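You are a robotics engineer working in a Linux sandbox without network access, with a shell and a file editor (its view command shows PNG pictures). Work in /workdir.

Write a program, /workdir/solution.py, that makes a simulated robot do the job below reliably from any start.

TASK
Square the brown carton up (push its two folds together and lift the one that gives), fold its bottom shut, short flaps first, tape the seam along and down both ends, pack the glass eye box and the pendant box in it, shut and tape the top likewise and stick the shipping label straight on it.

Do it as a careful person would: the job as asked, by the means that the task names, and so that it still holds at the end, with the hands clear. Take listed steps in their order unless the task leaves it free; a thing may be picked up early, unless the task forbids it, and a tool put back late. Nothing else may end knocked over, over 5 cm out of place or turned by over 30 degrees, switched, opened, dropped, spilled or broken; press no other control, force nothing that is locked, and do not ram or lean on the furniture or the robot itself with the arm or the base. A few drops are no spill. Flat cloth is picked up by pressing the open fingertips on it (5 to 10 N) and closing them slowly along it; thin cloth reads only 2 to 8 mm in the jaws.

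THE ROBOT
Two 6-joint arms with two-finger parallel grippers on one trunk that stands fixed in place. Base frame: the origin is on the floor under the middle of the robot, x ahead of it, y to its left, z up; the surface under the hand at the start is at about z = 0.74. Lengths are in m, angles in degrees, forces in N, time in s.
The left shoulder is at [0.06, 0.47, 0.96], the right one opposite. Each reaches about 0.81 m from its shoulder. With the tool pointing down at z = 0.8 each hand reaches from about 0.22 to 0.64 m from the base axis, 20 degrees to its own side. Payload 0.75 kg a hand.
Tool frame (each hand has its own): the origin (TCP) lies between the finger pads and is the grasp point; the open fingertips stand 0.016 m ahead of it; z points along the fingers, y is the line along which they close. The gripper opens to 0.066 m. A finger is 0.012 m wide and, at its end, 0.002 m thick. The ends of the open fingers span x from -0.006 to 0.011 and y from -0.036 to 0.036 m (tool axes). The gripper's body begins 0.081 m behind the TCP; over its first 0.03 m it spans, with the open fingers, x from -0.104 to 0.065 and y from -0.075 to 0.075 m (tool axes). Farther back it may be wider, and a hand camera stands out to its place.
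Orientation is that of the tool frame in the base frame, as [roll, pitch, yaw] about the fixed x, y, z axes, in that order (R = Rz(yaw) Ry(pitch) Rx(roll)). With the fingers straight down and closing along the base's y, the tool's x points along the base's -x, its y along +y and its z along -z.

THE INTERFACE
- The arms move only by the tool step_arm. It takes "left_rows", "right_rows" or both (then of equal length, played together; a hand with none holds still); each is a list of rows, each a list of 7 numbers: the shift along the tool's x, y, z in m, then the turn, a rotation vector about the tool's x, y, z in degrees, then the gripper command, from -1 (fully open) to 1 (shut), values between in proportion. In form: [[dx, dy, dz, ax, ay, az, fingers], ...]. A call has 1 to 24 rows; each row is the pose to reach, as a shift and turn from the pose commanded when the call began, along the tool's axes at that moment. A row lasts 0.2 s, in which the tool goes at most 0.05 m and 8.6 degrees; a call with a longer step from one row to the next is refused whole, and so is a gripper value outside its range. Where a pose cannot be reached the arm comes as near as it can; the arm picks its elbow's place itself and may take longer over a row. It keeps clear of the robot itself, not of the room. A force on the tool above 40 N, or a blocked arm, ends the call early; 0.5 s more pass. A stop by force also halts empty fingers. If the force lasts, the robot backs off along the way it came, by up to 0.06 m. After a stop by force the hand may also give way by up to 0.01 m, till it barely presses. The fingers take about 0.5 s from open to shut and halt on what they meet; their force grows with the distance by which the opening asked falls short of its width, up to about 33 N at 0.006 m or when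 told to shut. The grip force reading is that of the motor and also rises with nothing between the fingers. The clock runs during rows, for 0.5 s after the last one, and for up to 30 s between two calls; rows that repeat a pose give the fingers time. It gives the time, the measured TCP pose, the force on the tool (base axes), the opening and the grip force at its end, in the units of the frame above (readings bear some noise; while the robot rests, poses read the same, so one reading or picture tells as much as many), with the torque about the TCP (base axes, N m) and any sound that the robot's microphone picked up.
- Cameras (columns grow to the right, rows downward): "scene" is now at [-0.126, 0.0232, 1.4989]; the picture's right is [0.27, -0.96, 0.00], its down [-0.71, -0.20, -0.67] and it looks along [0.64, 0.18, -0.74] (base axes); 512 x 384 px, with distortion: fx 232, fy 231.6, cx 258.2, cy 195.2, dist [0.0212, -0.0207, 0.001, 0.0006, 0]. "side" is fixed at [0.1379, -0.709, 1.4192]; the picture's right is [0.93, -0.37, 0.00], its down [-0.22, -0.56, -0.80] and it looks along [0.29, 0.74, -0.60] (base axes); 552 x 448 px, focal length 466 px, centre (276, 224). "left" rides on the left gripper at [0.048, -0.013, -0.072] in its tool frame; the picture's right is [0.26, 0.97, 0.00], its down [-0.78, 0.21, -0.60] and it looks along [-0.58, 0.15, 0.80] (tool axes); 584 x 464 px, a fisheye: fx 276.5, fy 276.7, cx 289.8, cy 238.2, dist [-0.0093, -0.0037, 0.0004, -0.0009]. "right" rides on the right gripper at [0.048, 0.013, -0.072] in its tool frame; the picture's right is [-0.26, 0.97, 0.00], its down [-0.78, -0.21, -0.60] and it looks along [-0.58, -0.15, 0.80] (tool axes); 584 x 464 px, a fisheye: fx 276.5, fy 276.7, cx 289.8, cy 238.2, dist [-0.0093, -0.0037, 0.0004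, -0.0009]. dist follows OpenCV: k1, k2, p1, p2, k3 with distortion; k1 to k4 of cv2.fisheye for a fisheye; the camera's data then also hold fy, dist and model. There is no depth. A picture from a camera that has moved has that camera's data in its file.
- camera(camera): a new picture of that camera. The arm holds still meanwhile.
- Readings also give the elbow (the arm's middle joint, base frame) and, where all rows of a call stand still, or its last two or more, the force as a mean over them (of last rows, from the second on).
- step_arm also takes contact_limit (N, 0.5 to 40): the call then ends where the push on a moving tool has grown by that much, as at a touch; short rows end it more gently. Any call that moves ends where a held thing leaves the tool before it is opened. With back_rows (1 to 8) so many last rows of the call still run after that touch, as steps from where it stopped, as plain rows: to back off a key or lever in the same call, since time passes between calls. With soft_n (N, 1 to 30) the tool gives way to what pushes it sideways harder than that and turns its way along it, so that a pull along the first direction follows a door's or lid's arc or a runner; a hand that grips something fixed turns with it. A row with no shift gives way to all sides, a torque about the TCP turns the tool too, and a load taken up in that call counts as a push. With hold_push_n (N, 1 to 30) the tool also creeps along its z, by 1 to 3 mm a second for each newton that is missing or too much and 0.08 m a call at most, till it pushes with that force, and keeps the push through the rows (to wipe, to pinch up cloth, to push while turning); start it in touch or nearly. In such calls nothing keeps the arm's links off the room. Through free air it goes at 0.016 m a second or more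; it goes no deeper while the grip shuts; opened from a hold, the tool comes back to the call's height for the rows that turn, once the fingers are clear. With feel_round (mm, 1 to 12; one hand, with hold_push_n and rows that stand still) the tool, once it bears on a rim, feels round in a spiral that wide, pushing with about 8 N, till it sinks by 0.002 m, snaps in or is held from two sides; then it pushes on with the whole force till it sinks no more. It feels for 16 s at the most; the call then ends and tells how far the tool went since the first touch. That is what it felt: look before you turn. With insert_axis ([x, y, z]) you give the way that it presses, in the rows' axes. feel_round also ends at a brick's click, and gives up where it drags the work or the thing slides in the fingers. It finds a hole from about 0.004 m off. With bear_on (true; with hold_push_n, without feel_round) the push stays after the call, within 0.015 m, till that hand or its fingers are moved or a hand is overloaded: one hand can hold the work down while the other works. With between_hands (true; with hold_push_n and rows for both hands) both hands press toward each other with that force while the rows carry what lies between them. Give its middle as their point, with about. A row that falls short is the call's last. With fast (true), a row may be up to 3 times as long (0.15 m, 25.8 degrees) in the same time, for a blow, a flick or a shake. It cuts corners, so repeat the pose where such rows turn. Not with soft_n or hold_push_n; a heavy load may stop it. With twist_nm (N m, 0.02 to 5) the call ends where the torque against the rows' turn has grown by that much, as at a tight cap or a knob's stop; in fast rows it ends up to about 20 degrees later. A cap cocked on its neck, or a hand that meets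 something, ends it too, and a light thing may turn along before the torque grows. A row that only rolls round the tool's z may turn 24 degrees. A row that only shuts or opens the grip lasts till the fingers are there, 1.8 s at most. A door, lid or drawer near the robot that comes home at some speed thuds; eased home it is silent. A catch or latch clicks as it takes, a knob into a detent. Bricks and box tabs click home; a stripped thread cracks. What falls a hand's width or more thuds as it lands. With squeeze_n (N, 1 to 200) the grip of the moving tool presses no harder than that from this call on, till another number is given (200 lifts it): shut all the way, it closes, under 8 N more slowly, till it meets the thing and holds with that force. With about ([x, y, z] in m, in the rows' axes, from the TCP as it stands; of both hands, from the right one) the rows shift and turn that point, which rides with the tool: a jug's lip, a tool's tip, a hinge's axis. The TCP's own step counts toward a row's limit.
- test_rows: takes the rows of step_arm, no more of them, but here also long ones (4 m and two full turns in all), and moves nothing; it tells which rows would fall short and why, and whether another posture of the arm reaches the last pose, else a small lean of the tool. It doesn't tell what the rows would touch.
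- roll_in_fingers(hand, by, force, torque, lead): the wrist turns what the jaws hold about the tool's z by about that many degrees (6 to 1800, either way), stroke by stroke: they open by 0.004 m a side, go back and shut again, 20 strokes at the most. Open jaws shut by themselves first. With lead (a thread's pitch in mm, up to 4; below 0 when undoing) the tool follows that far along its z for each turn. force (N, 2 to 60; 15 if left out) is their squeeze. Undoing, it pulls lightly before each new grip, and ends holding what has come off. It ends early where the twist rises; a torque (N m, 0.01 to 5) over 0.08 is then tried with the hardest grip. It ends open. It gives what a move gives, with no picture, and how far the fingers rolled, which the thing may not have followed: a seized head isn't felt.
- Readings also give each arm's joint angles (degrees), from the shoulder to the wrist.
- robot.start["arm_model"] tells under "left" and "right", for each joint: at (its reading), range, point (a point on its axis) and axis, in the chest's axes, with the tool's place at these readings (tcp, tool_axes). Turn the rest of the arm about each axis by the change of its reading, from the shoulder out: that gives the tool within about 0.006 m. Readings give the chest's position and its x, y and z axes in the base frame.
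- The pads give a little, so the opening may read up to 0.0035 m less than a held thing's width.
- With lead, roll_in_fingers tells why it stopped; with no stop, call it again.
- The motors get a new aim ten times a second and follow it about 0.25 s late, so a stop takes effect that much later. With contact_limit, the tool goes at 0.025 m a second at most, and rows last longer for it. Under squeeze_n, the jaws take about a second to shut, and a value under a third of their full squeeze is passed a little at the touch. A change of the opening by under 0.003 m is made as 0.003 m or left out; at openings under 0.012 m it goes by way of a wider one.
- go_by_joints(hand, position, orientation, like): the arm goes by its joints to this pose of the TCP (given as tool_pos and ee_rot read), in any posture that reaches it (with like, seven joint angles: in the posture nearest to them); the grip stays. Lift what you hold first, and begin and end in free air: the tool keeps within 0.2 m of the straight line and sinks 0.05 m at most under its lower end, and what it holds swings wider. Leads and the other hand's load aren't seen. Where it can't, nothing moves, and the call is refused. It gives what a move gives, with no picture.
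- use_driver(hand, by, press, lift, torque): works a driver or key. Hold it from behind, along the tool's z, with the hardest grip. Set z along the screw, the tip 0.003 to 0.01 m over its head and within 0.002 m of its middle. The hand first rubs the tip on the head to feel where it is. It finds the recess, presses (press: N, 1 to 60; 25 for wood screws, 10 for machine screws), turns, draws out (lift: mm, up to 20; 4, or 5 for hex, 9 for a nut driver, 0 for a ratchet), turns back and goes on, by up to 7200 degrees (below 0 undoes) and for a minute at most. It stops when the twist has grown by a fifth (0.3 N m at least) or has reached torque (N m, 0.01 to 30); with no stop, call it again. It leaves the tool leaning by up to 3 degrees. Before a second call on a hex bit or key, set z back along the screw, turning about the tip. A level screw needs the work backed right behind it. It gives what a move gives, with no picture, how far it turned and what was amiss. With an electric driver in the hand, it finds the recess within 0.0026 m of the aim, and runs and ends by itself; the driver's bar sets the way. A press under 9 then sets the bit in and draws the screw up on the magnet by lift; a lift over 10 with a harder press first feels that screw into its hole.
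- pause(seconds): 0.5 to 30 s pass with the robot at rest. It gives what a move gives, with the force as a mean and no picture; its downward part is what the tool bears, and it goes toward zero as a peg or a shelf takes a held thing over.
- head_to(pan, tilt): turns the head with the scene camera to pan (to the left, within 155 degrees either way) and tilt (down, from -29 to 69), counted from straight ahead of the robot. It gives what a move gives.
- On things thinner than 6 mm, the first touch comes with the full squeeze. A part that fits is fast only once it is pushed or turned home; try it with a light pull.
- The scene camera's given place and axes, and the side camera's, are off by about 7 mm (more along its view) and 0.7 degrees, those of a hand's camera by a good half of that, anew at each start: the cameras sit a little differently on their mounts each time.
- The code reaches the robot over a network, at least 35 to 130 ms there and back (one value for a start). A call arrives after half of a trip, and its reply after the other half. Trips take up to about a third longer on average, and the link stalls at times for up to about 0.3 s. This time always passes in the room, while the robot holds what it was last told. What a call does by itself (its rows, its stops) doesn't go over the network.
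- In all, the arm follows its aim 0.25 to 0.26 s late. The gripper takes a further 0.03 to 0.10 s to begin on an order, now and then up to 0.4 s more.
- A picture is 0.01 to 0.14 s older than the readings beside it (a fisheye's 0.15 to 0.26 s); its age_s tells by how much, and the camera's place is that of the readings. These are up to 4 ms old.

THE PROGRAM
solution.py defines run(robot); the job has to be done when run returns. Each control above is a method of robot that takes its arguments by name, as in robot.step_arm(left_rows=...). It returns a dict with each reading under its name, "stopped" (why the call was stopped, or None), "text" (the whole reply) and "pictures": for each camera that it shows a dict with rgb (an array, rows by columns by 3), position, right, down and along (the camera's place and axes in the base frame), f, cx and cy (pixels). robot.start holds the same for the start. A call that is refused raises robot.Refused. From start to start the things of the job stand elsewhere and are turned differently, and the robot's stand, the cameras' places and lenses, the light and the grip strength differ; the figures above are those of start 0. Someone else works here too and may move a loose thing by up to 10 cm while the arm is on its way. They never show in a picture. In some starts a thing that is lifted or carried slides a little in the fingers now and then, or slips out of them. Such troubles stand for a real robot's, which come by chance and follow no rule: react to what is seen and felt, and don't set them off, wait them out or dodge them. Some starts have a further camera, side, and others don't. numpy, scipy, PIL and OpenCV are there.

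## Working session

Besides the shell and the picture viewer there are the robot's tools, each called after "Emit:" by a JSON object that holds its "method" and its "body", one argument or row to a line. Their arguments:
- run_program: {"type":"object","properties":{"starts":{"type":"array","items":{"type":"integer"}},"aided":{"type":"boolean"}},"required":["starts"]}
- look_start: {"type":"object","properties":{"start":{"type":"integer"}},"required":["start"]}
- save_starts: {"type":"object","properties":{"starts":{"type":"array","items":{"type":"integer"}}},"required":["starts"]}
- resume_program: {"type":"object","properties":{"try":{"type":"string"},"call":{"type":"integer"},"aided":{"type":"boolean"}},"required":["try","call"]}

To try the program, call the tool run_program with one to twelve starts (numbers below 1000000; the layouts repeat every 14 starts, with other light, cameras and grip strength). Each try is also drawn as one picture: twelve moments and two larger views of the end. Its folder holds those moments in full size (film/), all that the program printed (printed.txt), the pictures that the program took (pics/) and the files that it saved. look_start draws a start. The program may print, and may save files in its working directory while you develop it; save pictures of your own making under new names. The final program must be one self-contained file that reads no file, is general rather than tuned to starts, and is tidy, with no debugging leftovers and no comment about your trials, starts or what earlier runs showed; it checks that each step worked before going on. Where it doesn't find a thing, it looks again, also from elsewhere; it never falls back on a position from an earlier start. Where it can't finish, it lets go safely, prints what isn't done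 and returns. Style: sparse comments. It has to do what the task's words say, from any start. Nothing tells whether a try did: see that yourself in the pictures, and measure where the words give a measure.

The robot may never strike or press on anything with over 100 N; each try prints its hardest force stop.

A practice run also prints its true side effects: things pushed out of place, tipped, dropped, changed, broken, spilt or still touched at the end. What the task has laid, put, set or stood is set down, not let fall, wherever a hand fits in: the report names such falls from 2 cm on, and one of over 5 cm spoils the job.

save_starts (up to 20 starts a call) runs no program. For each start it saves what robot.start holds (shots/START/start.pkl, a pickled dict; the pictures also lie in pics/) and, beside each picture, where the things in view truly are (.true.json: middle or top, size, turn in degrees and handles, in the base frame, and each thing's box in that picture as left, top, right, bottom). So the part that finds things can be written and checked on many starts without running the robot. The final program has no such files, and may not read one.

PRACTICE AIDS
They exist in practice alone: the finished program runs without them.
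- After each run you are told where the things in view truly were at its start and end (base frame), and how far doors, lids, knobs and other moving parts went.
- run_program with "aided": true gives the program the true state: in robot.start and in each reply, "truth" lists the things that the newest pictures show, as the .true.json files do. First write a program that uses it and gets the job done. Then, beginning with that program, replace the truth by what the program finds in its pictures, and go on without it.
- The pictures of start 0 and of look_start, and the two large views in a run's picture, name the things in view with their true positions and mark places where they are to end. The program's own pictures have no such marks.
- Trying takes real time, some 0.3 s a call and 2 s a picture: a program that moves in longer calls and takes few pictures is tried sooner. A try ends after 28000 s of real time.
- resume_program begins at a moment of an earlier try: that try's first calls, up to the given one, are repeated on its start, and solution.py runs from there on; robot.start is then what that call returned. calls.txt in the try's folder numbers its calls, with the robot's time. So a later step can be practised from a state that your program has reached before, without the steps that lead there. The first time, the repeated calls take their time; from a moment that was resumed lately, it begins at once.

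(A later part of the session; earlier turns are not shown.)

Emit:
{"method": "run_program", "body": {
  "starts": [1,2,5,6,7,10,11,13,17,18,23,26],
  "aided": true
}}

```text
start 1: the program ran to its end; ended at 1591 s after 881 calls; force stops 1, the hardest at 54 N; side effects: none; picture: runs/099_start1/film.png
truly, at the start (base frame, m): brown carton middle [0.39, -0.009, 0.742], turned -88.0 degrees; glass eye box middle [0.313, 0.257, 0.765], turned 107.0 degrees; brown carton inside top [0.352, -0.01, 0.836], turned -88.0 degrees; pendant box middle [0.423, 0.271, 0.76], turned -88.0 degrees; shipping label middle [0.579, 0.175, 0.815], turned -74.0 degrees; brown carton left bottom flap middle [0.303, 0.001, 0.749], turned to 0.0 degrees (shut 90.0, open 0.0); brown carton front bottom flap middle [0.299, -0.012, 0.742], turned to 0.0 degrees (shut 90.0, open 0.0); brown carton left wall middle [0.389, 0.004, 0.749], turned to 2.0 degrees (shut 90.0, open 0.0); brown carton back bottom flap middle [0.306, -0.197, 0.752], turned to 0.0 degrees (shut 90.0, open 0.0); brown carton back wall middle [0.396, -0.193, 0.752], turned to 178.0 degrees (shut 90.0, open 0.0); brown carton left top flap middle [0.475, 0.007, 0.749], turned to 0.0 degrees (shut 90.0, open 0.0); brown carton front top flap middle [0.48, -0.005, 0.742], turned to 0.0 degrees (shut 90.0, open 0.0); brown carton back top flap middle [0.486, -0.19, 0.752], turned to 0.0 degrees (shut 90.0, open 0.0); label feeder middle [0.604, 0.182, 0.777], turned -74.0 degrees
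truly, at the end (base frame, m): brown carton middle [0.438, 0.002, 0.785], turned -41.0 degrees; glass eye box middle [0.334, -0.05, 0.772], turned 51.0 degrees; brown carton inside top [0.375, -0.069, 0.748], turned -41.0 degrees; pendant box middle [0.397, -0.099, 0.767], turned -131.0 degrees; shipping label middle [0.402, -0.041, 0.83], turned -132.0 degrees; brown carton back top flap middle [0.348, -0.108, 0.828], turned to 90.0 degrees (shut 90.0, open 0.0); brown carton back wall middle [0.317, -0.143, 0.785], turned to 91.6 degrees (shut 90.0, open 0.0); brown carton right top flap middle [0.421, -0.111, 0.824], turned to 90.0 degrees (shut 90.0, open 0.0); brown carton right wall middle [0.457, -0.141, 0.785], turned to 88.4 degrees (shut 90.0, open 0.0); brown carton left top flap middle [0.333, -0.03, 0.824], turned to 90.0 degrees (shut 90.0, open 0.0); brown carton back bottom flap middle [0.348, -0.108, 0.742], turned to 90.0 degrees (shut 90.0, open 0.0); brown carton front top flap middle [0.407, -0.034, 0.828], turned to 90.2 degrees (shut 90.0, open 0.0); brown carton left wall middle [0.297, 0.0, 0.785], turned to 88.4 degrees (shut 90.0, open 0.0); red tape gun middle [0.583, -0.376, 0.769], turned 0.0 degrees; brown carton left bottom flap middle [0.333, -0.03, 0.745], turned to 89.7 degrees (shut 90.0, open 0.0); brown carton front bottom flap middle [0.407, -0.034, 0.742], turned to 90.0 degrees (shut 90.0, open 0.0)
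truly, parts that move: brown carton left bottom flap turns from 90 (shut) to 0 (open) degrees: 0 at the start, -41 to 93.6 on the way, 89.7 at the end; brown carton front bottom flap turns from 90 (shut) to 0 (open) degrees: 0 at the start, -1.2 to 90.3 on the way, 90 at the end; brown carton left wall turns from 90 (shut) to 0 (open) degrees: 2 at the start, 2 to 135 on the way, 88.4 at the end; brown carton back bottom flap turns from 90 (shut) to 0 (open) degrees: 0 at the start, -4.1 to 90.3 on the way, 90 at the end; brown carton back wall turns from 90 (shut) to 0 (open) degrees: 178 at the start, 45 to 178 on the way, 91.6 at the end; brown carton left top flap turns from 90 (shut) to 0 (open) degrees: 0 at the start, -40.2 to 95.1 on the way, 90 at the end; brown carton front top flap turns from 90 (shut) to 0 (open) degrees: 0 at the start, -2.5 to 90.4 on the way, 90.2 at the end; brown carton back top flap turns from 90 (shut) to 0 (open) degrees: 0 at the start, -6.9 to 90.3 on the way, 90 at the end

start 2: the program ran to its end; ended at 314 s after 188 calls; force stops 2, the hardest at 42 N; side effects: carton back is still touched; picture: runs/099_start2/film.png
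truly, at the start (base frame, m): brown carton middle [0.308, 0.085, 0.742], turned -88.0 degrees; glass eye box middle [0.254, 0.326, 0.765], turned -88.0 degrees; brown carton inside top [0.271, 0.084, 0.836], turned -88.0 degrees; pendant box middle [0.361, 0.31, 0.76], turned -102.0 degrees; shipping label middle [0.508, 0.294, 0.815], turned -114.0 degrees; label feeder middle [0.531, 0.284, 0.777], turned -114.0 degrees; red tape gun middle [0.414, -0.314, 0.769], turned 3.0 degrees; brown carton left top flap middle [0.394, 0.1, 0.749], turned to 0.0 degrees (shut 90.0, open 0.0); brown carton left wall middle [0.307, 0.097, 0.749], turned to 2.0 degrees (shut 90.0, open 0.0); brown carton front top flap middle [0.398, 0.087, 0.742], turned to 0.0 degrees (shut 90.0, open 0.0); clay scale middle [0.393, -0.781, 0.748], turned -104.0 degrees; clay scale middle [0.459, -0.781, 0.748], turned -102.0 degrees; brown carton left bottom flap middle [0.221, 0.095, 0.749], turned to 0.0 degrees (shut 90.0, open 0.0); clay scale middle [0.525, -0.78, 0.748], turned -96.0 degrees; brown carton front bottom flap middle [0.218, 0.082, 0.742], turned to 0.0 degrees (shut 90.0, open 0.0)
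truly, at the end (base frame, m): glass eye box middle [0.254, 0.326, 0.765], turned -88.0 degrees; brown carton inside top [0.268, 0.066, 0.838], turned -94.0 degrees; pendant box middle [0.361, 0.31, 0.76], turned -102.0 degrees; shipping label middle [0.508, 0.294, 0.815], turned -114.0 degrees; brown carton right wall middle [0.29, -0.132, 0.743], turned to 2.0 degrees (shut 90.0, open 0.0); brown carton back wall middle [0.291, -0.119, 0.75], turned to 178.0 degrees (shut 90.0, open 0.0); brown carton left wall middle [0.306, 0.078, 0.752], turned to 2.0 degrees (shut 90.0, open 0.0); brown carton right top flap middle [0.376, -0.138, 0.743], turned to 0.1 degrees (shut 90.0, open 0.0); brown carton back top flap middle [0.381, -0.126, 0.75], turned to 0.1 degrees (shut 90.0, open 0.0); brown carton left bottom flap middle [0.22, 0.084, 0.751], turned to 0.2 degrees (shut 90.0, open 0.0); brown carton right bottom flap middle [0.205, -0.125, 0.743], turned to -0.0 degrees (shut 90.0, open 0.0); brown carton left top flap middle [0.392, 0.071, 0.751], turned to 0.1 degrees (shut 90.0, open 0.0); brown carton front bottom flap middle [0.215, 0.072, 0.744], turned to -0.0 degrees (shut 90.0, open 0.0); brown carton back bottom flap middle [0.202, -0.113, 0.75], turned to 0.4 degrees (shut 90.0, open 0.0); brown carton front top flap middle [0.395, 0.059, 0.744], turned to 0.1 degrees (shut 90.0, open 0.0); red tape gun middle [0.414, -0.314, 0.769], turned 3.0 degrees
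truly, parts that move: brown carton left top flap turns from 90 (shut) to 0 (open) degrees: 0 at the start, 0 to 0.1 on the way, 0.1 at the end; brown carton left wall turns from 90 (shut) to 0 (open) degrees: 2 at the start, 2 to 9.7 on the way, 2 at the end; brown carton front top flap turns from 90 (shut) to 0 (open) degrees: 0 at the start, 0 to 0.3 on the way, 0.1 at the end; brown carton left bottom flap turns from 90 (shut) to 0 (open) degrees: 0 at the start, -4.5 to 0.2 on the way, 0.2 at the end; brown carton front bottom flap turns from 90 (shut) to 0 (open) degrees: 0 at the start, 0 to 5.2 on the way, -0 at the end; brown carton right wall turns from 90 (shut) to 0 (open) degrees: 2 at the start, 2 to 2 on the way, 2 at the end; brown carton back wall turns from 90 (shut) to 0 (open) degrees: 178 at the start, 170.3 to 178 on the way, 178 at the end; brown carton right bottom flap turns from 90 (shut) to 0 (open) degrees: -0 at the start, -0 to -0 on the way, -0 at the end

start 5: the program ran to its end; ended at 1439 s after 782 calls; force stops 0; side effects: none; picture: runs/099_start5/film.png
truly, at the start (base frame, m): brown carton middle [0.437, -0.006, 0.742], turned -107.0 degrees; glass eye box middle [0.294, 0.199, 0.765], turned 90.0 degrees; brown carton inside top [0.402, 0.005, 0.836], turned -107.0 degrees; pendant box middle [0.446, 0.246, 0.76], turned 51.0 degrees; shipping label middle [0.575, 0.215, 0.815], turned -75.0 degrees; brown carton back bottom flap middle [0.297, -0.156, 0.752], turned to 0.0 degrees (shut 90.0, open 0.0); brown carton back wall middle [0.383, -0.183, 0.752], turned to 178.0 degrees (shut 90.0, open 0.0); brown carton left bottom flap middle [0.359, 0.032, 0.749], turned to 0.0 degrees (shut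 90.0, open 0.0); brown carton front bottom flap middle [0.351, 0.021, 0.742], turned to 0.0 degrees (shut 90.0, open 0.0); brown carton left wall middle [0.441, 0.006, 0.749], turned to 2.0 degrees (shut 90.0, open 0.0); brown carton back top flap middle [0.469, -0.209, 0.752], turned to 0.0 degrees (shut 90.0, open 0.0); brown carton left top flap middle [0.524, -0.02, 0.749], turned to 0.0 degrees (shut 90.0, open 0.0); brown carton front top flap middle [0.524, -0.033, 0.742], turned to 0.0 degrees (shut 90.0, open 0.0); label feeder middle [0.6, 0.222, 0.777], turned -75.0 degrees; red tape gun middle [0.519, -0.35, 0.769], turned 32.0 degrees
truly, at the end (base frame, m): brown carton middle [0.44, -0.006, 0.785], turned -43.0 degrees; glass eye box middle [0.333, -0.057, 0.772], turned 50.0 degrees; brown carton inside top [0.376, -0.075, 0.748], turned -43.0 degrees; pendant box middle [0.391, -0.11, 0.767], turned -133.0 degrees; shipping label middle [0.405, -0.045, 0.83], turned -133.0 degrees; brown carton back top flap middle [0.347, -0.114, 0.828], turned to 89.9 degrees (shut 90.0, open 0.0); brown carton back wall middle [0.315, -0.148, 0.785], turned to 91.8 degrees (shut 90.0, open 0.0); brown carton right top flap middle [0.421, -0.119, 0.824], turned to 90.0 degrees (shut 90.0, open 0.0); brown carton right wall middle [0.456, -0.15, 0.785], turned to 88.2 degrees (shut 90.0, open 0.0); brown carton left top flap middle [0.335, -0.035, 0.824], turned to 90.0 degrees (shut 90.0, open 0.0); red tape gun middle [0.529, -0.351, 0.769], turned 37.0 degrees; brown carton back bottom flap middle [0.347, -0.114, 0.742], turned to 90.0 degrees (shut 90.0, open 0.0); brown carton front top flap middle [0.408, -0.041, 0.828], turned to 90.2 degrees (shut 90.0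, open 0.0); brown carton left wall middle [0.3, -0.004, 0.785], turned to 88.2 degrees (shut 90.0, open 0.0); brown carton left bottom flap middle [0.335, -0.035, 0.745], turned to 89.7 degrees (shut 90.0, open 0.0); label feeder middle [0.6, 0.222, 0.777], turned -75.0 degrees
truly, parts that move: brown carton back bottom flap turns from 90 (shut) to 0 (open) degrees: 0 at the start, -5.4 to 90.3 on the way, 90 at the end; brown carton back wall turns from 90 (shut) to 0 (open) degrees: 178 at the start, 45 to 178 on the way, 91.8 at the end; brown carton left bottom flap turns from 90 (shut) to 0 (open) degrees: 0 at the start, -41 to 93.4 on the way, 89.7 at the end; brown carton front bottom flap turns from 90 (shut) to 0 (open) degrees: 0 at the start, -1.8 to 90.3 on the way, 90 at the end; brown carton left wall turns from 90 (shut) to 0 (open) degrees: 2 at the start, 2 to 135 on the way, 88.2 at the end; brown carton back top flap turns from 90 (shut) to 0 (open) degrees: 0 at the start, -5 to 90.3 on the way, 89.9 at the end; brown carton left top flap turns from 90 (shut) to 0 (open) degrees: 0 at the start, -40.3 to 94.4 on the way, 90 at the end; brown carton front top flap turns from 90 (shut) to 0 (open) degrees: 0 at the start, -3.4 to 90.3 on the way, 90.2 at the end

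start 6: the program ran to its end; ended at 1278 s after 710 calls; force stops 0; side effects: none; picture: runs/099_start6/film.png
truly, at the start (base frame, m): brown carton middle [0.439, -0.04, 0.742], turned -80.0 degrees; glass eye box middle [0.301, 0.217, 0.765], turned -85.0 degrees; brown carton inside top [0.403, -0.046, 0.836], turned -80.0 degrees; pendant box middle [0.383, 0.211, 0.76], turned -89.0 degrees; shipping label middle [0.496, 0.182, 0.815], turned -110.0 degrees; label feeder middle [0.521, 0.173, 0.777], turned -110.0 degrees; brown carton left bottom flap middle [0.352, -0.042, 0.749], turned to 0.0 degrees (shut 90.0, open 0.0); brown carton front bottom flap middle [0.35, -0.055, 0.742], turned to 0.0 degrees (shut 90.0, open 0.0); brown carton left wall middle [0.437, -0.028, 0.749], turned to 2.0 degrees (shut 90.0, open 0.0); brown carton back bottom flap middle [0.382, -0.237, 0.752], turned to 0.0 degrees (shut 90.0, open 0.0); brown carton left top flap middle [0.522, -0.013, 0.749], turned to 0.0 degrees (shut 90.0, open 0.0); brown carton front top flap middle [0.528, -0.025, 0.742], turned to 0.0 degrees (shut 90.0, open 0.0); brown carton back wall middle [0.47, -0.222, 0.752], turned to 178.0 degrees (shut 90.0, open 0.0); brown carton back top flap middle [0.559, -0.207, 0.752], turned to 0.0 degrees (shut 90.0, open 0.0)
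truly, at the end (base frame, m): brown carton middle [0.445, 0.003, 0.785], turned -42.0 degrees; glass eye box middle [0.338, -0.047, 0.772], turned -127.0 degrees; brown carton inside top [0.382, -0.068, 0.748], turned -42.0 degrees; pendant box middle [0.391, -0.107, 0.767], turned -134.0 degrees; shipping label middle [0.411, -0.039, 0.83], turned -132.0 degrees; brown carton back top flap middle [0.353, -0.105, 0.828], turned to 90.1 degrees (shut 90.0, open 0.0); brown carton back wall middle [0.322, -0.14, 0.785], turned to 90.9 degrees (shut 90.0, open 0.0); brown carton right top flap middle [0.428, -0.109, 0.824], turned to 90.0 degrees (shut 90.0, open 0.0); brown carton right wall middle [0.463, -0.14, 0.785], turned to 89.1 degrees (shut 90.0, open 0.0); brown carton left top flap middle [0.339, -0.028, 0.824], turned to 90.0 degrees (shut 90.0, open 0.0); brown carton back bottom flap middle [0.353, -0.105, 0.742], turned to 90.0 degrees (shut 90.0, open 0.0); brown carton front top flap middle [0.414, -0.032, 0.828], turned to 90.2 degrees (shut 90.0, open 0.0); red tape gun middle [0.541, -0.396, 0.769], turned 15.0 degrees; label feeder middle [0.521, 0.173, 0.777], turned -110.0 degrees; brown carton left wall middle [0.303, 0.002, 0.785], turned to 89.1 degrees (shut 90.0, open 0.0); brown carton left bottom flap middle [0.339, -0.028, 0.745], turned to 89.7 degrees (shut 90.0, open 0.0)
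truly, parts that move: brown carton left bottom flap turns from 90 (shut) to 0 (open) degrees: 0 at the start, -40.8 to 95.7 on the way, 89.7 at the end; brown carton front bottom flap turns from 90 (shut) to 0 (open) degrees: 0 at the start, -1.1 to 90.5 on the way, 90 at the end; brown carton left wall turns from 90 (shut) to 0 (open) degrees: 2 at the start, 2 to 135 on the way, 89.1 at the end; brown carton back bottom flap turns from 90 (shut) to 0 (open) degrees: 0 at the start, -6.9 to 90.3 on the way, 90 at the end; brown carton left top flap turns from 90 (shut) to 0 (open) degrees: 0 at the start, -40.4 to 95.4 on the way, 90 at the end; brown carton front top flap turns from 90 (shut) to 0 (open) degrees: 0 at the start, -2.6 to 90.5 on the way, 90.2 at the end; brown carton back wall turns from 90 (shut) to 0 (open) degrees: 178 at the start, 45 to 178 on the way, 90.9 at the end; brown carton back top flap turns from 90 (shut) to 0 (open) degrees: 0 at the start, -6.8 to 90.3 on the way, 90.1 at the end

start 7: the program ran to its end; ended at 573 s after 326 calls; force stops 0; side effects: none; picture: runs/099_start7/film.png
truly, at the start (base frame, m): brown carton middle [0.412, -0.028, 0.742], turned -90.0 degrees; glass eye box middle [0.28, 0.204, 0.765], turned -91.0 degrees; brown carton inside top [0.375, -0.028, 0.836], turned -90.0 degrees; pendant box middle [0.386, 0.237, 0.76], turned -66.0 degrees; shipping label middle [0.51, 0.18, 0.815], turned -90.0 degrees; brown carton left bottom flap middle [0.326, -0.015, 0.749], turned to 0.0 degrees (shut 90.0, open 0.0); brown carton front bottom flap middle [0.322, -0.028, 0.742], turned to 0.0 degrees (shut 90.0, open 0.0); brown carton left wall middle [0.412, -0.015, 0.749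], turned to 2.0 degrees (shut 90.0, open 0.0); brown carton back bottom flap middle [0.322, -0.212, 0.752], turned to 0.0 degrees (shut 90.0, open 0.0); brown carton back wall middle [0.412, -0.212, 0.752], turned to 178.0 degrees (shut 90.0, open 0.0); brown carton right bottom flap middle [0.326, -0.225, 0.745], turned to -0.0 degrees (shut 90.0, open 0.0); brown carton right wall middle [0.412, -0.225, 0.745], turned to 2.0 degrees (shut 90.0, open 0.0); brown carton left top flap middle [0.498, -0.015, 0.749], turned to 0.0 degrees (shut 90.0, open 0.0); brown carton front top flap middle [0.502, -0.028, 0.742], turned to 0.0 degrees (shut 90.0, open 0.0); brown carton back top flap middle [0.502, -0.212, 0.752], turned to 0.0 degrees (shut 90.0, open 0.0); brown carton right top flap middle [0.498, -0.225, 0.745], turned to -0.0 degrees (shut 90.0, open 0.0)
truly, at the end (base frame, m): glass eye box middle [0.28, 0.204, 0.765], turned -91.0 degrees; brown carton inside top [0.384, -0.08, 0.914], turned 139.0 degrees; pendant box middle [0.386, 0.237, 0.76], turned -66.0 degrees; shipping label middle [0.51, 0.18, 0.815], turned -90.0 degrees; brown carton left bottom flap middle [0.427, -0.117, 0.916], turned to 89.8 degrees (shut 90.0, open 0.0); brown carton right bottom flap middle [0.335, -0.04, 0.916], turned to 89.8 degrees (shut 90.0, open 0.0); brown carton front bottom flap middle [0.415, -0.045, 0.92], turned to 90.1 degrees (shut 90.0, open 0.0); brown carton back bottom flap middle [0.347, -0.111, 0.92], turned to 90.1 degrees (shut 90.0, open 0.0); brown carton left wall middle [0.461, -0.149, 0.876], turned to 87.9 degrees (shut 90.0, open 0.0); brown carton right wall middle [0.301, -0.007, 0.876], turned to 87.9 degrees (shut 90.0, open 0.0);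 brown carton back wall middle [0.316, -0.147, 0.876], turned to 92.1 degrees (shut 90.0, open 0.0); brown carton left top flap middle [0.461, -0.149, 0.79], turned to 0.0 degrees (shut 90.0, open 0.0); brown carton right top flap middle [0.301, -0.007, 0.79], turned to -0.0 degrees (shut 90.0, open 0.0); brown carton front top flap middle [0.446, -0.01, 0.786], turned to 0.7 degrees (shut 90.0, open 0.0); brown carton back top flap middle [0.316, -0.146, 0.786], turned to 0.3 degrees (shut 90.0, open 0.0); label feeder middle [0.536, 0.18, 0.777], turned -90.0 degrees
truly, parts that move: brown carton left bottom flap turns from 90 (shut) to 0 (open) degrees: 0 at the start, -41.2 to 94.9 on the way, 89.8 at the end; brown carton front bottom flap turns from 90 (shut) to 0 (open) degrees: 0 at the start, -2.1 to 90.3 on the way, 90.1 at the end; brown carton left wall turns from 90 (shut) to 0 (open) degrees: 2 at the start, 2 to 135 on the way, 87.9 at the end; brown carton back bottom flap turns from 90 (shut) to 0 (open) degrees: 0 at the start, -4.3 to 90.3 on the way, 90.1 at the end; brown carton back wall turns from 90 (shut) to 0 (open) degrees: 178 at the start, 45 to 178 on the way, 92.1 at the end; brown carton right bottom flap turns from 90 (shut) to 0 (open) degrees: -0 at the start, -40.5 to 93.6 on the way, 89.8 at the end; brown carton right wall turns from 90 (shut) to 0 (open) degrees: 2 at the start, 2 to 135 on the way, 87.9 at the end; brown carton left top flap turns from 90 (shut) to 0 (open) degrees: 0 at the start, 0 to 0 on the way, 0 at the end

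start 10: the program ran to its end; ended at 515 s after 298 calls; force stops 0; side effects: none; picture: runs/099_start10/film.png
truly, at the start (base frame, m): brown carton middle [0.446, -0.042, 0.742], turned -91.0 degrees; glass eye box middle [0.362, 0.175, 0.765], turned -86.0 degrees; brown carton inside top [0.409, -0.041, 0.836], turned -91.0 degrees; pendant box middle [0.45, 0.18, 0.76], turned -93.0 degrees; shipping label middle [0.56, 0.18, 0.815], turned -90.0 degrees; brown carton back bottom flap middle [0.353, -0.225, 0.752], turned to 0.0 degrees (shut 90.0, open 0.0); brown carton right bottom flap middle [0.357, -0.238, 0.745], turned to -0.0 degrees (shut 90.0, open 0.0); brown carton left bottom flap middle [0.36, -0.028, 0.749], turned to 0.0 degrees (shut 90.0, open 0.0); brown carton front bottom flap middle [0.356, -0.04, 0.742], turned to 0.0 degrees (shut 90.0, open 0.0); brown carton back wall middle [0.443, -0.226, 0.752], turned to 178.0 degrees (shut 90.0, open 0.0); brown carton right wall middle [0.443, -0.239, 0.745], turned to 2.0 degrees (shut 90.0, open 0.0); brown carton left wall middle [0.446, -0.029, 0.749], turned to 2.0 degrees (shut 90.0, open 0.0); brown carton back top flap middle [0.534, -0.228, 0.752], turned to 0.0 degrees (shut 90.0, open 0.0); brown carton right top flap middle [0.529, -0.24, 0.745], turned to -0.0 degrees (shut 90.0, open 0.0); brown carton left top flap middle [0.532, -0.03, 0.749], turned to 0.0 degrees (shut 90.0, open 0.0); brown carton front top flap middle [0.536, -0.043, 0.742], turned to 0.0 degrees (shut 90.0, open 0.0)
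truly, at the end (base frame, m): glass eye box middle [0.362, 0.175, 0.765], turned -86.0 degrees; brown carton inside top [0.38, -0.074, 0.914], turned 139.0 degrees; pendant box middle [0.45, 0.18, 0.76], turned -93.0 degrees; shipping label middle [0.56, 0.18, 0.815], turned -90.0 degrees; brown carton left bottom flap middle [0.423, -0.11, 0.916], turned to 89.7 degrees (shut 90.0, open 0.0); brown carton right bottom flap middle [0.331, -0.033, 0.916], turned to 89.7 degrees (shut 90.0, open 0.0); brown carton front bottom flap middle [0.411, -0.038, 0.92], turned to 89.9 degrees (shut 90.0, open 0.0); brown carton back bottom flap middle [0.343, -0.105, 0.92], turned to 90.0 degrees (shut 90.0, open 0.0); brown carton left wall middle [0.457, -0.142, 0.876], turned to 87.9 degrees (shut 90.0, open 0.0); brown carton right wall middle [0.297, -0.001, 0.876], turned to 87.9 degrees (shut 90.0, open 0.0); brown carton back wall middle [0.312, -0.14, 0.876], turned to 92.1 degrees (shut 90.0, open 0.0); brown carton left top flap middle [0.457, -0.142, 0.79], turned to 0.0 degrees (shut 90.0, open 0.0); brown carton right top flap middle [0.297, -0.001, 0.79], turned to -0.0 degrees (shut 90.0, open 0.0); brown carton front top flap middle [0.442, -0.003, 0.786], turned to 0.6 degrees (shut 90.0, open 0.0); brown carton back top flap middle [0.312, -0.14, 0.786], turned to 0.3 degrees (shut 90.0, open 0.0); label feeder middle [0.586, 0.18, 0.777], turned -90.0 degrees
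truly, parts that move: brown carton back bottom flap turns from 90 (shut) to 0 (open) degrees: 0 at the start, -6.2 to 90.3 on the way, 90 at the end; brown carton right bottom flap turns from 90 (shut) to 0 (open) degrees: -0 at the start, -40.8 to 93.3 on the way, 89.7 at the end; brown carton left bottom flap turns from 90 (shut) to 0 (open) degrees: 0 at the start, -41.9 to 94 on the way, 89.7 at the end; brown carton front bottom flap turns from 90 (shut) to 0 (open) degrees: 0 at the start, -2.4 to 90.3 on the way, 89.9 at the end; brown carton back wall turns from 90 (shut) to 0 (open) degrees: 178 at the start, 45 to 178 on the way, 92.1 at the end; brown carton right wall turns from 90 (shut) to 0 (open) degrees: 2 at the start, 2 to 135 on the way, 87.9 at the end; brown carton left wall turns from 90 (shut) to 0 (open) degrees: 2 at the start, 2 to 135 on the way, 87.9 at the end; brown carton back top flap turns from 90 (shut) to 0 (open) degrees: 0 at the start, -2.1 to 4 on the way, 0.3 at the end

start 11: the program ran to its end; ended at 477 s after 244 calls; force stops 1, the hardest at 40 N; side effects: none; picture: runs/099_start11/film.png
truly, at the start (base frame, m): brown carton middle [0.502, -0.06, 0.742], turned -90.0 degrees; glass eye box middle [0.341, 0.203, 0.765], turned 64.0 degrees; brown carton inside top [0.465, -0.06, 0.836], turned -90.0 degrees; pendant box middle [0.44, 0.172, 0.76], turned -98.0 degrees; shipping label middle [0.533, 0.218, 0.815], turned -90.0 degrees; brown carton left bottom flap middle [0.416, -0.047, 0.749], turned to 0.0 degrees (shut 90.0, open 0.0); brown carton front bottom flap middle [0.412, -0.06, 0.742], turned to 0.0 degrees (shut 90.0, open 0.0); brown carton back bottom flap middle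 [0.411, -0.245, 0.752], turned to 0.0 degrees (shut 90.0, open 0.0); brown carton left wall middle [0.502, -0.048, 0.749], turned to 2.0 degrees (shut 90.0, open 0.0); brown carton back wall middle [0.501, -0.245, 0.752], turned to 178.0 degrees (shut 90.0, open 0.0); label feeder middle [0.559, 0.218, 0.777], turned -90.0 degrees; brown carton left top flap middle [0.588, -0.048, 0.749], turned to 0.0 degrees (shut 90.0, open 0.0); brown carton front top flap middle [0.592, -0.061, 0.742], turned to 0.0 degrees (shut 90.0, open 0.0); brown carton back top flap middle [0.591, -0.246, 0.752], turned to 0.0 degrees (shut 90.0, open 0.0)
truly, at the end (base frame, m): brown carton middle [0.32, -0.144, 0.876], turned -44.0 degrees; glass eye box middle [0.341, 0.203, 0.765], turned 64.0 degrees; brown carton inside top [0.385, -0.076, 0.914], turned -44.0 degrees; pendant box middle [0.44, 0.172, 0.76], turned -98.0 degrees; shipping label middle [0.533, 0.218, 0.815], turned -90.0 degrees; red tape gun middle [0.587, -0.411, 0.769], turned -2.0 degrees; brown carton left wall middle [0.309, -0.003, 0.876], turned to 88.9 degrees (shut 90.0, open 0.0); brown carton left bottom flap middle [0.343, -0.036, 0.916], turned to 90.0 degrees (shut 90.0, open 0.0); brown carton front bottom flap middle [0.353, -0.11, 0.919], turned to 90.2 degrees (shut 90.0, open 0.0); brown carton back bottom flap middle [0.42, -0.043, 0.919], turned to 90.2 degrees (shut 90.0, open 0.0); brown carton left top flap middle [0.309, -0.003, 0.79], turned to 0.0 degrees (shut 90.0, open 0.0); brown carton back wall middle [0.453, -0.009, 0.876], turned to 91.1 degrees (shut 90.0, open 0.0); brown carton front top flap middle [0.321, -0.143, 0.786], turned to 1.6 degrees (shut 90.0, open 0.0); brown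 carton back top flap middle [0.452, -0.01, 0.786], turned to 0.5 degrees (shut 90.0, open 0.0); label feeder middle [0.559, 0.218, 0.777], turned -90.0 degrees
truly, parts that move: brown carton left bottom flap turns from 90 (shut) to 0 (open) degrees: 0 at the start, -40.5 to 95.1 on the way, 90 at the end; brown carton front bottom flap turns from 90 (shut) to 0 (open) degrees: 0 at the start, -1.2 to 90.5 on the way, 90.2 at the end; brown carton back bottom flap turns from 90 (shut) to 0 (open) degrees: 0 at the start, -4.6 to 90.3 on the way, 90.2 at the end; brown carton left wall turns from 90 (shut) to 0 (open) degrees: 2 at the start, 2 to 135 on the way, 88.9 at the end; brown carton back wall turns from 90 (shut) to 0 (open) degrees: 178 at the start, 45 to 178 on the way, 91.1 at the end; brown carton left top flap turns from 90 (shut) to 0 (open) degrees: 0 at the start, 0 to 0 on the way, 0 at the end; brown carton front top flap turns from 90 (shut) to 0 (open) degrees: 0 at the start, -4 to 8.4 on the way, 1.6 at the end; brown carton back top flap turns from 90 (shut) to 0 (open) degrees: 0 at the start, -3.3 to 5.3 on the way, 0.5 at the end

start 13: the program ran to its end; ended at 1413 s after 766 calls; force stops 0; side effects: none; picture: runs/099_start13/film.png
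truly, at the start (base frame, m): brown carton middle [0.362, 0.072, 0.742], turned -90.0 degrees; glass eye box middle [0.262, 0.275, 0.765], turned -86.0 degrees; brown carton inside top [0.325, 0.072, 0.836], turned -90.0 degrees; pendant box middle [0.349, 0.3, 0.76], turned -94.0 degrees; shipping label middle [0.46, 0.28, 0.815], turned -90.0 degrees; brown carton back wall middle [0.362, -0.112, 0.752], turned to 178.0 degrees (shut 90.0, open 0.0); brown carton left wall middle [0.362, 0.085, 0.749], turned to 2.0 degrees (shut 90.0, open 0.0); brown carton back bottom flap middle [0.272, -0.112, 0.752], turned to 0.0 degrees (shut 90.0, open 0.0); brown carton left bottom flap middle [0.276, 0.085, 0.749], turned to 0.0 degrees (shut 90.0, open 0.0); brown carton front bottom flap middle [0.272, 0.072, 0.742], turned to 0.0 degrees (shut 90.0, open 0.0); brown carton back top flap middle [0.452, -0.112, 0.752], turned to 0.0 degrees (shut 90.0, open 0.0); brown carton left top flap middle [0.448, 0.085, 0.749], turned to 0.0 degrees (shut 90.0, open 0.0); brown carton front top flap middle [0.452, 0.072, 0.742], turned to 0.0 degrees (shut 90.0, open 0.0); brown carton right top flap middle [0.448, -0.125, 0.745], turned to -0.0 degrees (shut 90.0, open 0.0); label feeder middle [0.486, 0.28, 0.777], turned -90.0 degrees; red tape gun middle [0.424, -0.326, 0.769], turned 10.0 degrees
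truly, at the end (base frame, m): glass eye box middle [0.33, -0.055, 0.772], turned -134.0 degrees; pendant box middle [0.39, -0.109, 0.767], turned 47.0 degrees; shipping label middle [0.398, -0.052, 0.83], turned -133.0 degrees; brown carton back top flap middle [0.344, -0.117, 0.828], turned to 89.9 degrees (shut 90.0, open 0.0); red tape gun middle [0.42, -0.319, 0.769], turned 15.0 degrees; brown carton back wall middle [0.312, -0.152, 0.785], turned to 91.7 degrees (shut 90.0, open 0.0); brown carton right top flap middle [0.417, -0.122, 0.824], turned to 90.0 degrees (shut 90.0, open 0.0); label feeder middle [0.486, 0.28, 0.777], turned -90.0 degrees; brown carton right wall middle [0.453, -0.153, 0.785], turned to 88.3 degrees (shut 90.0, open 0.0); brown carton left top flap middle [0.33, -0.039, 0.824], turned to 90.0 degrees (shut 90.0, open 0.0); brown carton back bottom flap middle [0.344, -0.117, 0.742], turned to 90.0 degrees (shut 90.0, open 0.0); brown carton front top flap middle [0.404, -0.044, 0.828], turned to 90.2 degrees (shut 90.0, open 0.0); brown carton left wall middle [0.294, -0.009, 0.785], turned to 88.3 degrees (shut 90.0, open 0.0); brown carton left bottom flap middle [0.33, -0.039, 0.745], turned to 89.7 degrees (shut 90.0, open 0.0); brown carton front bottom flap middle [0.404, -0.044, 0.742], turned to 90.0 degrees (shut 90.0, open 0.0)
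truly, parts that move: brown carton back wall turns from 90 (shut) to 0 (open) degrees: 178 at the start, 45 to 178 on the way, 91.7 at the end; brown carton left wall turns from 90 (shut) to 0 (open) degrees: 2 at the start, 2 to 135 on the way, 88.3 at the end; brown carton back bottom flap turns from 90 (shut) to 0 (open) degrees: 0 at the start, -4.3 to 90.3 on the way, 90 at the end; brown carton left bottom flap turns from 90 (shut) to 0 (open) degrees: 0 at the start, -40.7 to 94 on the way, 89.7 at the end; brown carton front bottom flap turns from 90 (shut) to 0 (open) degrees: 0 at the start, -2.3 to 90.3 on the way, 90 at the end; brown carton back top flap turns from 90 (shut) to 0 (open) degrees: 0 at the start, -6.5 to 90.3 on the way, 89.9 at the end; brown carton left top flap turns from 90 (shut) to 0 (open) degrees: 0 at the start, -40.9 to 95.4 on the way, 90 at the end; brown carton front top flap turns from 90 (shut) to 0 (open) degrees: 0 at the start, -3.7 to 90.4 on the way, 90.2 at the end

start 17: the program ran to its end; ended at 1032 s after 593 calls; force stops 2, the hardest at 40 N; side effects: carton front bottom is still touched; parcel gun is still touched; picture: runs/099_start17/film.png
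truly, at the start (base frame, m): brown carton middle [0.408, -0.042, 0.742], turned -76.0 degrees; glass eye box middle [0.307, 0.154, 0.765], turned -81.0 degrees; brown carton inside top [0.372, -0.051, 0.836], turned -76.0 degrees; pendant box middle [0.402, 0.176, 0.76], turned -92.0 degrees; shipping label middle [0.559, 0.195, 0.815], turned -115.0 degrees; brown carton left bottom flap middle [0.321, -0.05, 0.749], turned to 0.0 degrees (shut 90.0, open 0.0); brown carton front bottom flap middle [0.32, -0.063, 0.742], turned to 0.0 degrees (shut 90.0, open 0.0); brown carton left wall middle [0.405, -0.03, 0.749], turned to 2.0 degrees (shut 90.0, open 0.0); brown carton back bottom flap middle [0.364, -0.243, 0.752], turned to 0.0 degrees (shut 90.0, open 0.0); brown carton right bottom flap middle [0.371, -0.254, 0.745], turned to -0.0 degrees (shut 90.0, open 0.0); brown carton back wall middle [0.451, -0.222, 0.752], turned to 178.0 degrees (shut 90.0, open 0.0); label feeder middle [0.583, 0.185, 0.777], turned -115.0 degrees; brown carton left top flap middle [0.489, -0.009, 0.749], turned to 0.0 degrees (shut 90.0, open 0.0); brown carton right wall middle [0.454, -0.234, 0.745], turned to 2.0 degrees (shut 90.0, open 0.0); brown carton front top flap middle [0.495, -0.021, 0.742], turned to 0.0 degrees (shut 90.0, open 0.0); brown carton back top flap middle [0.539, -0.2, 0.752], turned to 0.0 degrees (shut 90.0, open 0.0)
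truly, at the end (base frame, m): glass eye box middle [0.307, 0.154, 0.765], turned -81.0 degrees; brown carton inside top [0.376, -0.078, 0.914], turned 139.0 degrees; pendant box middle [0.402, 0.176, 0.76], turned -92.0 degrees; shipping label middle [0.559, 0.195, 0.815], turned -115.0 degrees; brown carton right bottom flap middle [0.328, -0.037, 0.916], turned to 89.8 degrees (shut 90.0, open 0.0); brown carton right wall middle [0.294, -0.005, 0.876], turned to 88.1 degrees (shut 90.0, open 0.0); red tape gun middle [0.574, -0.24, 0.949], turned 143.0 degrees; brown carton back bottom flap middle [0.341, -0.109, 0.92], turned to 89.3 degrees (shut 90.0, open 0.0); brown carton front bottom flap middle [0.408, -0.042, 0.92], turned to 90.0 degrees (shut 90.0, open 0.0); brown carton back wall middle [0.309, -0.145, 0.877], turned to 91.9 degrees (shut 90.0, open 0.0); brown carton left bottom flap middle [0.42, -0.115, 0.916], turned to 89.8 degrees (shut 90.0, open 0.0); brown carton right top flap middle [0.294, -0.005, 0.79], turned to 0.0 degrees (shut 90.0, open 0.0); brown carton left wall middle [0.454, -0.147, 0.877], turned to 88.1 degrees (shut 90.0, open 0.0); brown carton back top flap middle [0.31, -0.144, 0.786], turned to 0.7 degrees (shut 90.0, open 0.0); brown carton front top flap middle [0.439, -0.007, 0.786], turned to 0.0 degrees (shut 90.0, open 0.0); brown carton left top flap middle [0.454, -0.147, 0.79], turned to 0.1 degrees (shut 90.0, open 0.0)
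truly, parts that move: brown carton left bottom flap turns from 90 (shut) to 0 (open) degrees: 0 at the start, -41.1 to 94.5 on the way, 89.8 at the end; brown carton front bottom flap turns from 90 (shut) to 0 (open) degrees: 0 at the start, -1.4 to 90.4 on the way, 90 at the end; brown carton left wall turns from 90 (shut) to 0 (open) degrees: 2 at the start, 2 to 135 on the way, 88.1 at the end; brown carton back bottom flap turns from 90 (shut) to 0 (open) degrees: 0 at the start, -5.8 to 90.3 on the way, 89.3 at the end; brown carton right bottom flap turns from 90 (shut) to 0 (open) degrees: -0 at the start, -41.4 to 94.5 on the way, 89.8 at the end; brown carton back wall turns from 90 (shut) to 0 (open) degrees: 178 at the start, 45 to 178 on the way, 91.9 at the end; brown carton left top flap turns from 90 (shut) to 0 (open) degrees: 0 at the start, 0 to 0.2 on the way, 0.1 at the end; brown carton right wall turns from 90 (shut) to 0 (open) degrees: 2 at the start, 2 to 135 on the way, 88.1 at the end

start 18: the program ran to its end; ended at 1237 s after 674 calls; force stops 0; side effects: none; picture: runs/099_start18/film.png
truly, at the start (base frame, m): brown carton middle [0.392, -0.062, 0.742], turned -97.0 degrees; glass eye box middle [0.315, 0.233, 0.765], turned -82.0 degrees; brown carton inside top [0.355, -0.058, 0.836], turned -97.0 degrees; pendant box middle [0.407, 0.163, 0.76], turned -105.0 degrees; shipping label middle [0.53, 0.164, 0.815], turned -98.0 degrees; brown carton left bottom flap middle [0.308, -0.039, 0.749], turned to 0.0 degrees (shut 90.0, open 0.0); brown carton left wall middle [0.394, -0.05, 0.749], turned to 2.0 degrees (shut 90.0, open 0.0); brown carton front bottom flap middle [0.303, -0.051, 0.742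], turned to 0.0 degrees (shut 90.0, open 0.0); brown carton left top flap middle [0.479, -0.061, 0.749], turned to 0.0 degrees (shut 90.0, open 0.0); brown carton back bottom flap middle [0.279, -0.234, 0.752], turned to 0.0 degrees (shut 90.0, open 0.0); brown carton front top flap middle [0.482, -0.074, 0.742], turned to 0.0 degrees (shut 90.0, open 0.0); label feeder middle [0.556, 0.16, 0.777], turned -98.0 degrees; brown carton back wall middle [0.369, -0.246, 0.752], turned to 178.0 degrees (shut 90.0, open 0.0); brown carton back top flap middle [0.458, -0.257, 0.752], turned to 0.0 degrees (shut 90.0, open 0.0); red tape gun middle [0.486, -0.427, 0.769], turned 5.0 degrees
truly, at the end (base frame, m): brown carton middle [0.437, -0.007, 0.785], turned -43.0 degrees; glass eye box middle [0.324, -0.056, 0.772], turned -130.0 degrees; brown carton inside top [0.373, -0.076, 0.748], turned -43.0 degrees; pendant box middle [0.39, -0.106, 0.767], turned -133.0 degrees; shipping label middle [0.407, -0.046, 0.83], turned -133.0 degrees; brown carton back top flap middle [0.345, -0.114, 0.828], turned to 89.9 degrees (shut 90.0, open 0.0); brown carton back wall middle [0.313, -0.149, 0.785], turned to 91.9 degrees (shut 90.0, open 0.0); brown carton right top flap middle [0.418, -0.12, 0.824], turned to 89.9 degrees (shut 90.0, open 0.0); brown carton right wall middle [0.453, -0.151, 0.785], turned to 88.1 degrees (shut 90.0, open 0.0); red tape gun middle [0.488, -0.433, 0.769], turned 4.0 degrees; brown carton left top flap middle [0.332, -0.036, 0.824], turned to 89.9 degrees (shut 90.0, open 0.0); brown carton back bottom flap middle [0.345, -0.114, 0.742], turned to 90.0 degrees (shut 90.0, open 0.0); brown carton front top flap middle [0.405, -0.041, 0.828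], turned to 90.2 degrees (shut 90.0, open 0.0); brown carton right bottom flap middle [0.418, -0.12, 0.745], turned to 89.7 degrees (shut 90.0, open 0.0); label feeder middle [0.556, 0.16, 0.777], turned -98.0 degrees; brown carton left wall middle [0.297, -0.005, 0.785], turned to 88.1 degrees (shut 90.0, open 0.0)
truly, parts that move: brown carton left bottom flap turns from 90 (shut) to 0 (open) degrees: 0 at the start, -41.3 to 95.6 on the way, 89.7 at the end; brown carton left wall turns from 90 (shut) to 0 (open) degrees: 2 at the start, 2 to 135 on the way, 88.1 at the end; brown carton front bottom flap turns from 90 (shut) to 0 (open) degrees: 0 at the start, -0.7 to 90.4 on the way, 90 at the end; brown carton left top flap turns from 90 (shut) to 0 (open) degrees: 0 at the start, -40 to 96.3 on the way, 89.9 at the end; brown carton back bottom flap turns from 90 (shut) to 0 (open) degrees: 0 at the start, -5.2 to 90.3 on the way, 90 at the end; brown carton front top flap turns from 90 (shut) to 0 (open) degrees: 0 at the start, -3 to 90.4 on the way, 90.2 at the end; brown carton back wall turns from 90 (shut) to 0 (open) degrees: 178 at the start, 45 to 178 on the way, 91.9 at the end; brown carton back top flap turns from 90 (shut) to 0 (open) degrees: 0 at the start, -7.2 to 90.3 on the way, 89.9 at the end

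start 23: the program ran to its end; ended at 1585 s after 898 calls; force stops 0; side effects: none; picture: runs/099_start23/film.png
truly, at the start (base frame, m): brown carton middle [0.362, -0.028, 0.742], turned -90.0 degrees; glass eye box middle [0.26, 0.268, 0.765], turned 105.0 degrees; brown carton inside top [0.325, -0.028, 0.836], turned -90.0 degrees; pendant box middle [0.298, 0.153, 0.76], turned 164.0 degrees; shipping label middle [0.46, 0.18, 0.815], turned -90.0 degrees; brown carton left wall middle [0.362, -0.015, 0.749], turned to 2.0 degrees (shut 90.0, open 0.0); brown carton left bottom flap middle [0.276, -0.015, 0.749], turned to 0.0 degrees (shut 90.0, open 0.0); brown carton front bottom flap middle [0.272, -0.028, 0.742], turned to 0.0 degrees (shut 90.0, open 0.0); brown carton left top flap middle [0.448, -0.015, 0.749], turned to 0.0 degrees (shut 90.0, open 0.0); brown carton front top flap middle [0.452, -0.028, 0.742], turned to 0.0 degrees (shut 90.0, open 0.0); brown carton back wall middle [0.362, -0.212, 0.752], turned to 178.0 degrees (shut 90.0, open 0.0); brown carton back bottom flap middle [0.272, -0.212, 0.752], turned to 0.0 degrees (shut 90.0, open 0.0); brown carton right wall middle [0.362, -0.225, 0.745], turned to 2.0 degrees (shut 90.0, open 0.0); label feeder middle [0.486, 0.18, 0.777], turned -90.0 degrees; brown carton back top flap middle [0.452, -0.212, 0.752], turned to 0.0 degrees (shut 90.0, open 0.0); brown carton right bottom flap middle [0.276, -0.225, 0.745], turned to -0.0 degrees (shut 90.0, open 0.0)
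truly, at the end (base frame, m): brown carton middle [0.435, -0.007, 0.785], turned -43.0 degrees; glass eye box middle [0.326, -0.052, 0.772], turned -128.0 degrees; brown carton inside top [0.371, -0.076, 0.748], turned -43.0 degrees; pendant box middle [0.388, -0.108, 0.767], turned 47.0 degrees; shipping label middle [0.398, -0.051, 0.83], turned -133.0 degrees; brown carton back top flap middle [0.343, -0.114, 0.828], turned to 90.1 degrees (shut 90.0, open 0.0); brown carton back wall middle [0.311, -0.149, 0.785], turned to 91.7 degrees (shut 90.0, open 0.0); brown carton right top flap middle [0.416, -0.119, 0.824], turned to 90.0 degrees (shut 90.0, open 0.0); red tape gun middle [0.429, -0.425, 0.769], turned 8.0 degrees; brown carton right wall middle [0.451, -0.151, 0.785], turned to 88.3 degrees (shut 90.0, open 0.0); label feeder middle [0.486, 0.18, 0.777], turned -90.0 degrees; brown carton left top flap middle [0.33, -0.036, 0.824], turned to 90.0 degrees (shut 90.0, open 0.0); brown carton back bottom flap middle [0.343, -0.114, 0.742], turned to 90.0 degrees (shut 90.0, open 0.0); brown carton front top flap middle [0.403, -0.041, 0.828], turned to 90.2 degrees (shut 90.0, open 0.0); brown carton right bottom flap middle [0.416, -0.119, 0.745], turned to 89.8 degrees (shut 90.0, open 0.0); brown carton left wall middle [0.294, -0.005, 0.785], turned to 88.3 degrees (shut 90.0, open 0.0)
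truly, parts that move: brown carton left wall turns from 90 (shut) to 0 (open) degrees: 2 at the start, 2 to 135 on the way, 88.3 at the end; brown carton left bottom flap turns from 90 (shut) to 0 (open) degrees: 0 at the start, -40 to 93.7 on the way, 89.7 at the end; brown carton front bottom flap turns from 90 (shut) to 0 (open) degrees: 0 at the start, -2 to 90.3 on the way, 90 at the end; brown carton left top flap turns from 90 (shut) to 0 (open) degrees: 0 at the start, -40.6 to 94.4 on the way, 90 at the end; brown carton front top flap turns from 90 (shut) to 0 (open) degrees: 0 at the start, -3.9 to 90.3 on the way, 90.2 at the end; brown carton back wall turns from 90 (shut) to 0 (open) degrees: 178 at the start, 45 to 178 on the way, 91.7 at the end; brown carton back bottom flap turns from 90 (shut) to 0 (open) degrees: 0 at the start, -3.3 to 90.3 on the way, 90 at the end; brown carton right wall turns from 90 (shut) to 0 (open) degrees: 2 at the start, 2 to 135 on the way, 88.3 at the end

start 26: the program ran to its end; ended at 1212 s after 700 calls; force stops 1, the hardest at 40 N; side effects: parcel gun is still touched; picture: runs/099_start26/film.png
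truly, at the start (base frame, m): brown carton middle [0.412, -0.028, 0.742], turned -90.0 degrees; glass eye box middle [0.29, 0.163, 0.765], turned -104.0 degrees; brown carton inside top [0.375, -0.028, 0.836], turned -90.0 degrees; pendant box middle [0.4, 0.18, 0.76], turned -93.0 degrees; shipping label middle [0.51, 0.18, 0.815], turned -90.0 degrees; brown carton left bottom flap middle [0.326, -0.015, 0.749], turned to 0.0 degrees (shut 90.0, open 0.0); brown carton front bottom flap middle [0.322, -0.028, 0.742], turned to 0.0 degrees (shut 90.0, open 0.0); brown carton left wall middle [0.412, -0.015, 0.749], turned to 2.0 degrees (shut 90.0, open 0.0); brown carton back bottom flap middle [0.322, -0.212, 0.752], turned to 0.0 degrees (shut 90.0, open 0.0); brown carton back wall middle [0.412, -0.212, 0.752], turned to 178.0 degrees (shut 90.0, open 0.0); brown carton left top flap middle [0.498, -0.015, 0.749], turned to 0.0 degrees (shut 90.0, open 0.0); label feeder middle [0.536, 0.18, 0.777], turned -90.0 degrees; brown carton front top flap middle [0.502, -0.028, 0.742], turned to 0.0 degrees (shut 90.0, open 0.0); brown carton back top flap middle [0.502, -0.212, 0.752], turned to 0.0 degrees (shut 90.0, open 0.0); red tape gun middle [0.474, -0.426, 0.769], turned 10.0 degrees
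truly, at the end (base frame, m): brown carton middle [0.436, -0.01, 0.876], turned 138.0 degrees; glass eye box middle [0.29, 0.163, 0.765], turned -104.0 degrees; brown carton inside top [0.373, -0.08, 0.914], turned 138.0 degrees; pendant box middle [0.4, 0.18, 0.76], turned -93.0 degrees; shipping label middle [0.51, 0.18, 0.815], turned -90.0 degrees; red tape gun middle [0.519, -0.201, 1.107], turned 147.0 degrees; brown carton right wall middle [0.291, -0.007, 0.876], turned to 88.2 degrees (shut 90.0, open 0.0); brown carton right bottom flap middle [0.325, -0.039, 0.916], turned to 89.7 degrees (shut 90.0, open 0.0); brown carton back bottom flap middle [0.337, -0.112, 0.92], turned to 89.4 degrees (shut 90.0, open 0.0); brown carton front bottom flap middle [0.404, -0.045, 0.92], turned to 90.0 degrees (shut 90.0, open 0.0); brown carton right top flap middle [0.291, -0.007, 0.79], turned to -0.3 degrees (shut 90.0, open 0.0); brown carton back wall middle [0.306, -0.147, 0.876], turned to 91.8 degrees (shut 90.0, open 0.0); brown carton left bottom flap middle [0.416, -0.118, 0.916], turned to 89.7 degrees (shut 90.0, open 0.0); brown carton left wall middle [0.45, -0.15, 0.876], turned to 88.2 degrees (shut 90.0, open 0.0); brown carton back top flap middle [0.306, -0.146, 0.786], turned to 1.2 degrees (shut 90.0, open 0.0); brown carton front top flap middle [0.436, -0.01, 0.786], turned to -0.2 degrees (shut 90.0, open 0.0)
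truly, parts that move: brown carton left bottom flap turns from 90 (shut) to 0 (open) degrees: 0 at the start, -41.2 to 94.1 on the way, 89.7 at the end; brown carton front bottom flap turns from 90 (shut) to 0 (open) degrees: 0 at the start, -1.3 to 90.4 on the way, 90 at the end; brown carton left wall turns from 90 (shut) to 0 (open) degrees: 2 at the start, 2 to 135 on the way, 88.2 at the end; brown carton back bottom flap turns from 90 (shut) to 0 (open) degrees: 0 at the start, -5.7 to 90.3 on the way, 89.4 at the end; brown carton back wall turns from 90 (shut) to 0 (open) degrees: 178 at the start, 45 to 178 on the way, 91.8 at the end; brown carton left top flap turns from 90 (shut) to 0 (open) degrees: 0 at the start, 0 to 0.1 on the way, 0 at the end; brown carton front top flap turns from 90 (shut) to 0 (open) degrees: 0 at the start, -2.9 to 4.7 on the way, -0.2 at the end; brown carton back top flap turns from 90 (shut) to 0 (open) degrees: 0 at the start, -2.4 to 4.2 on the way, 1.2 at the end
```

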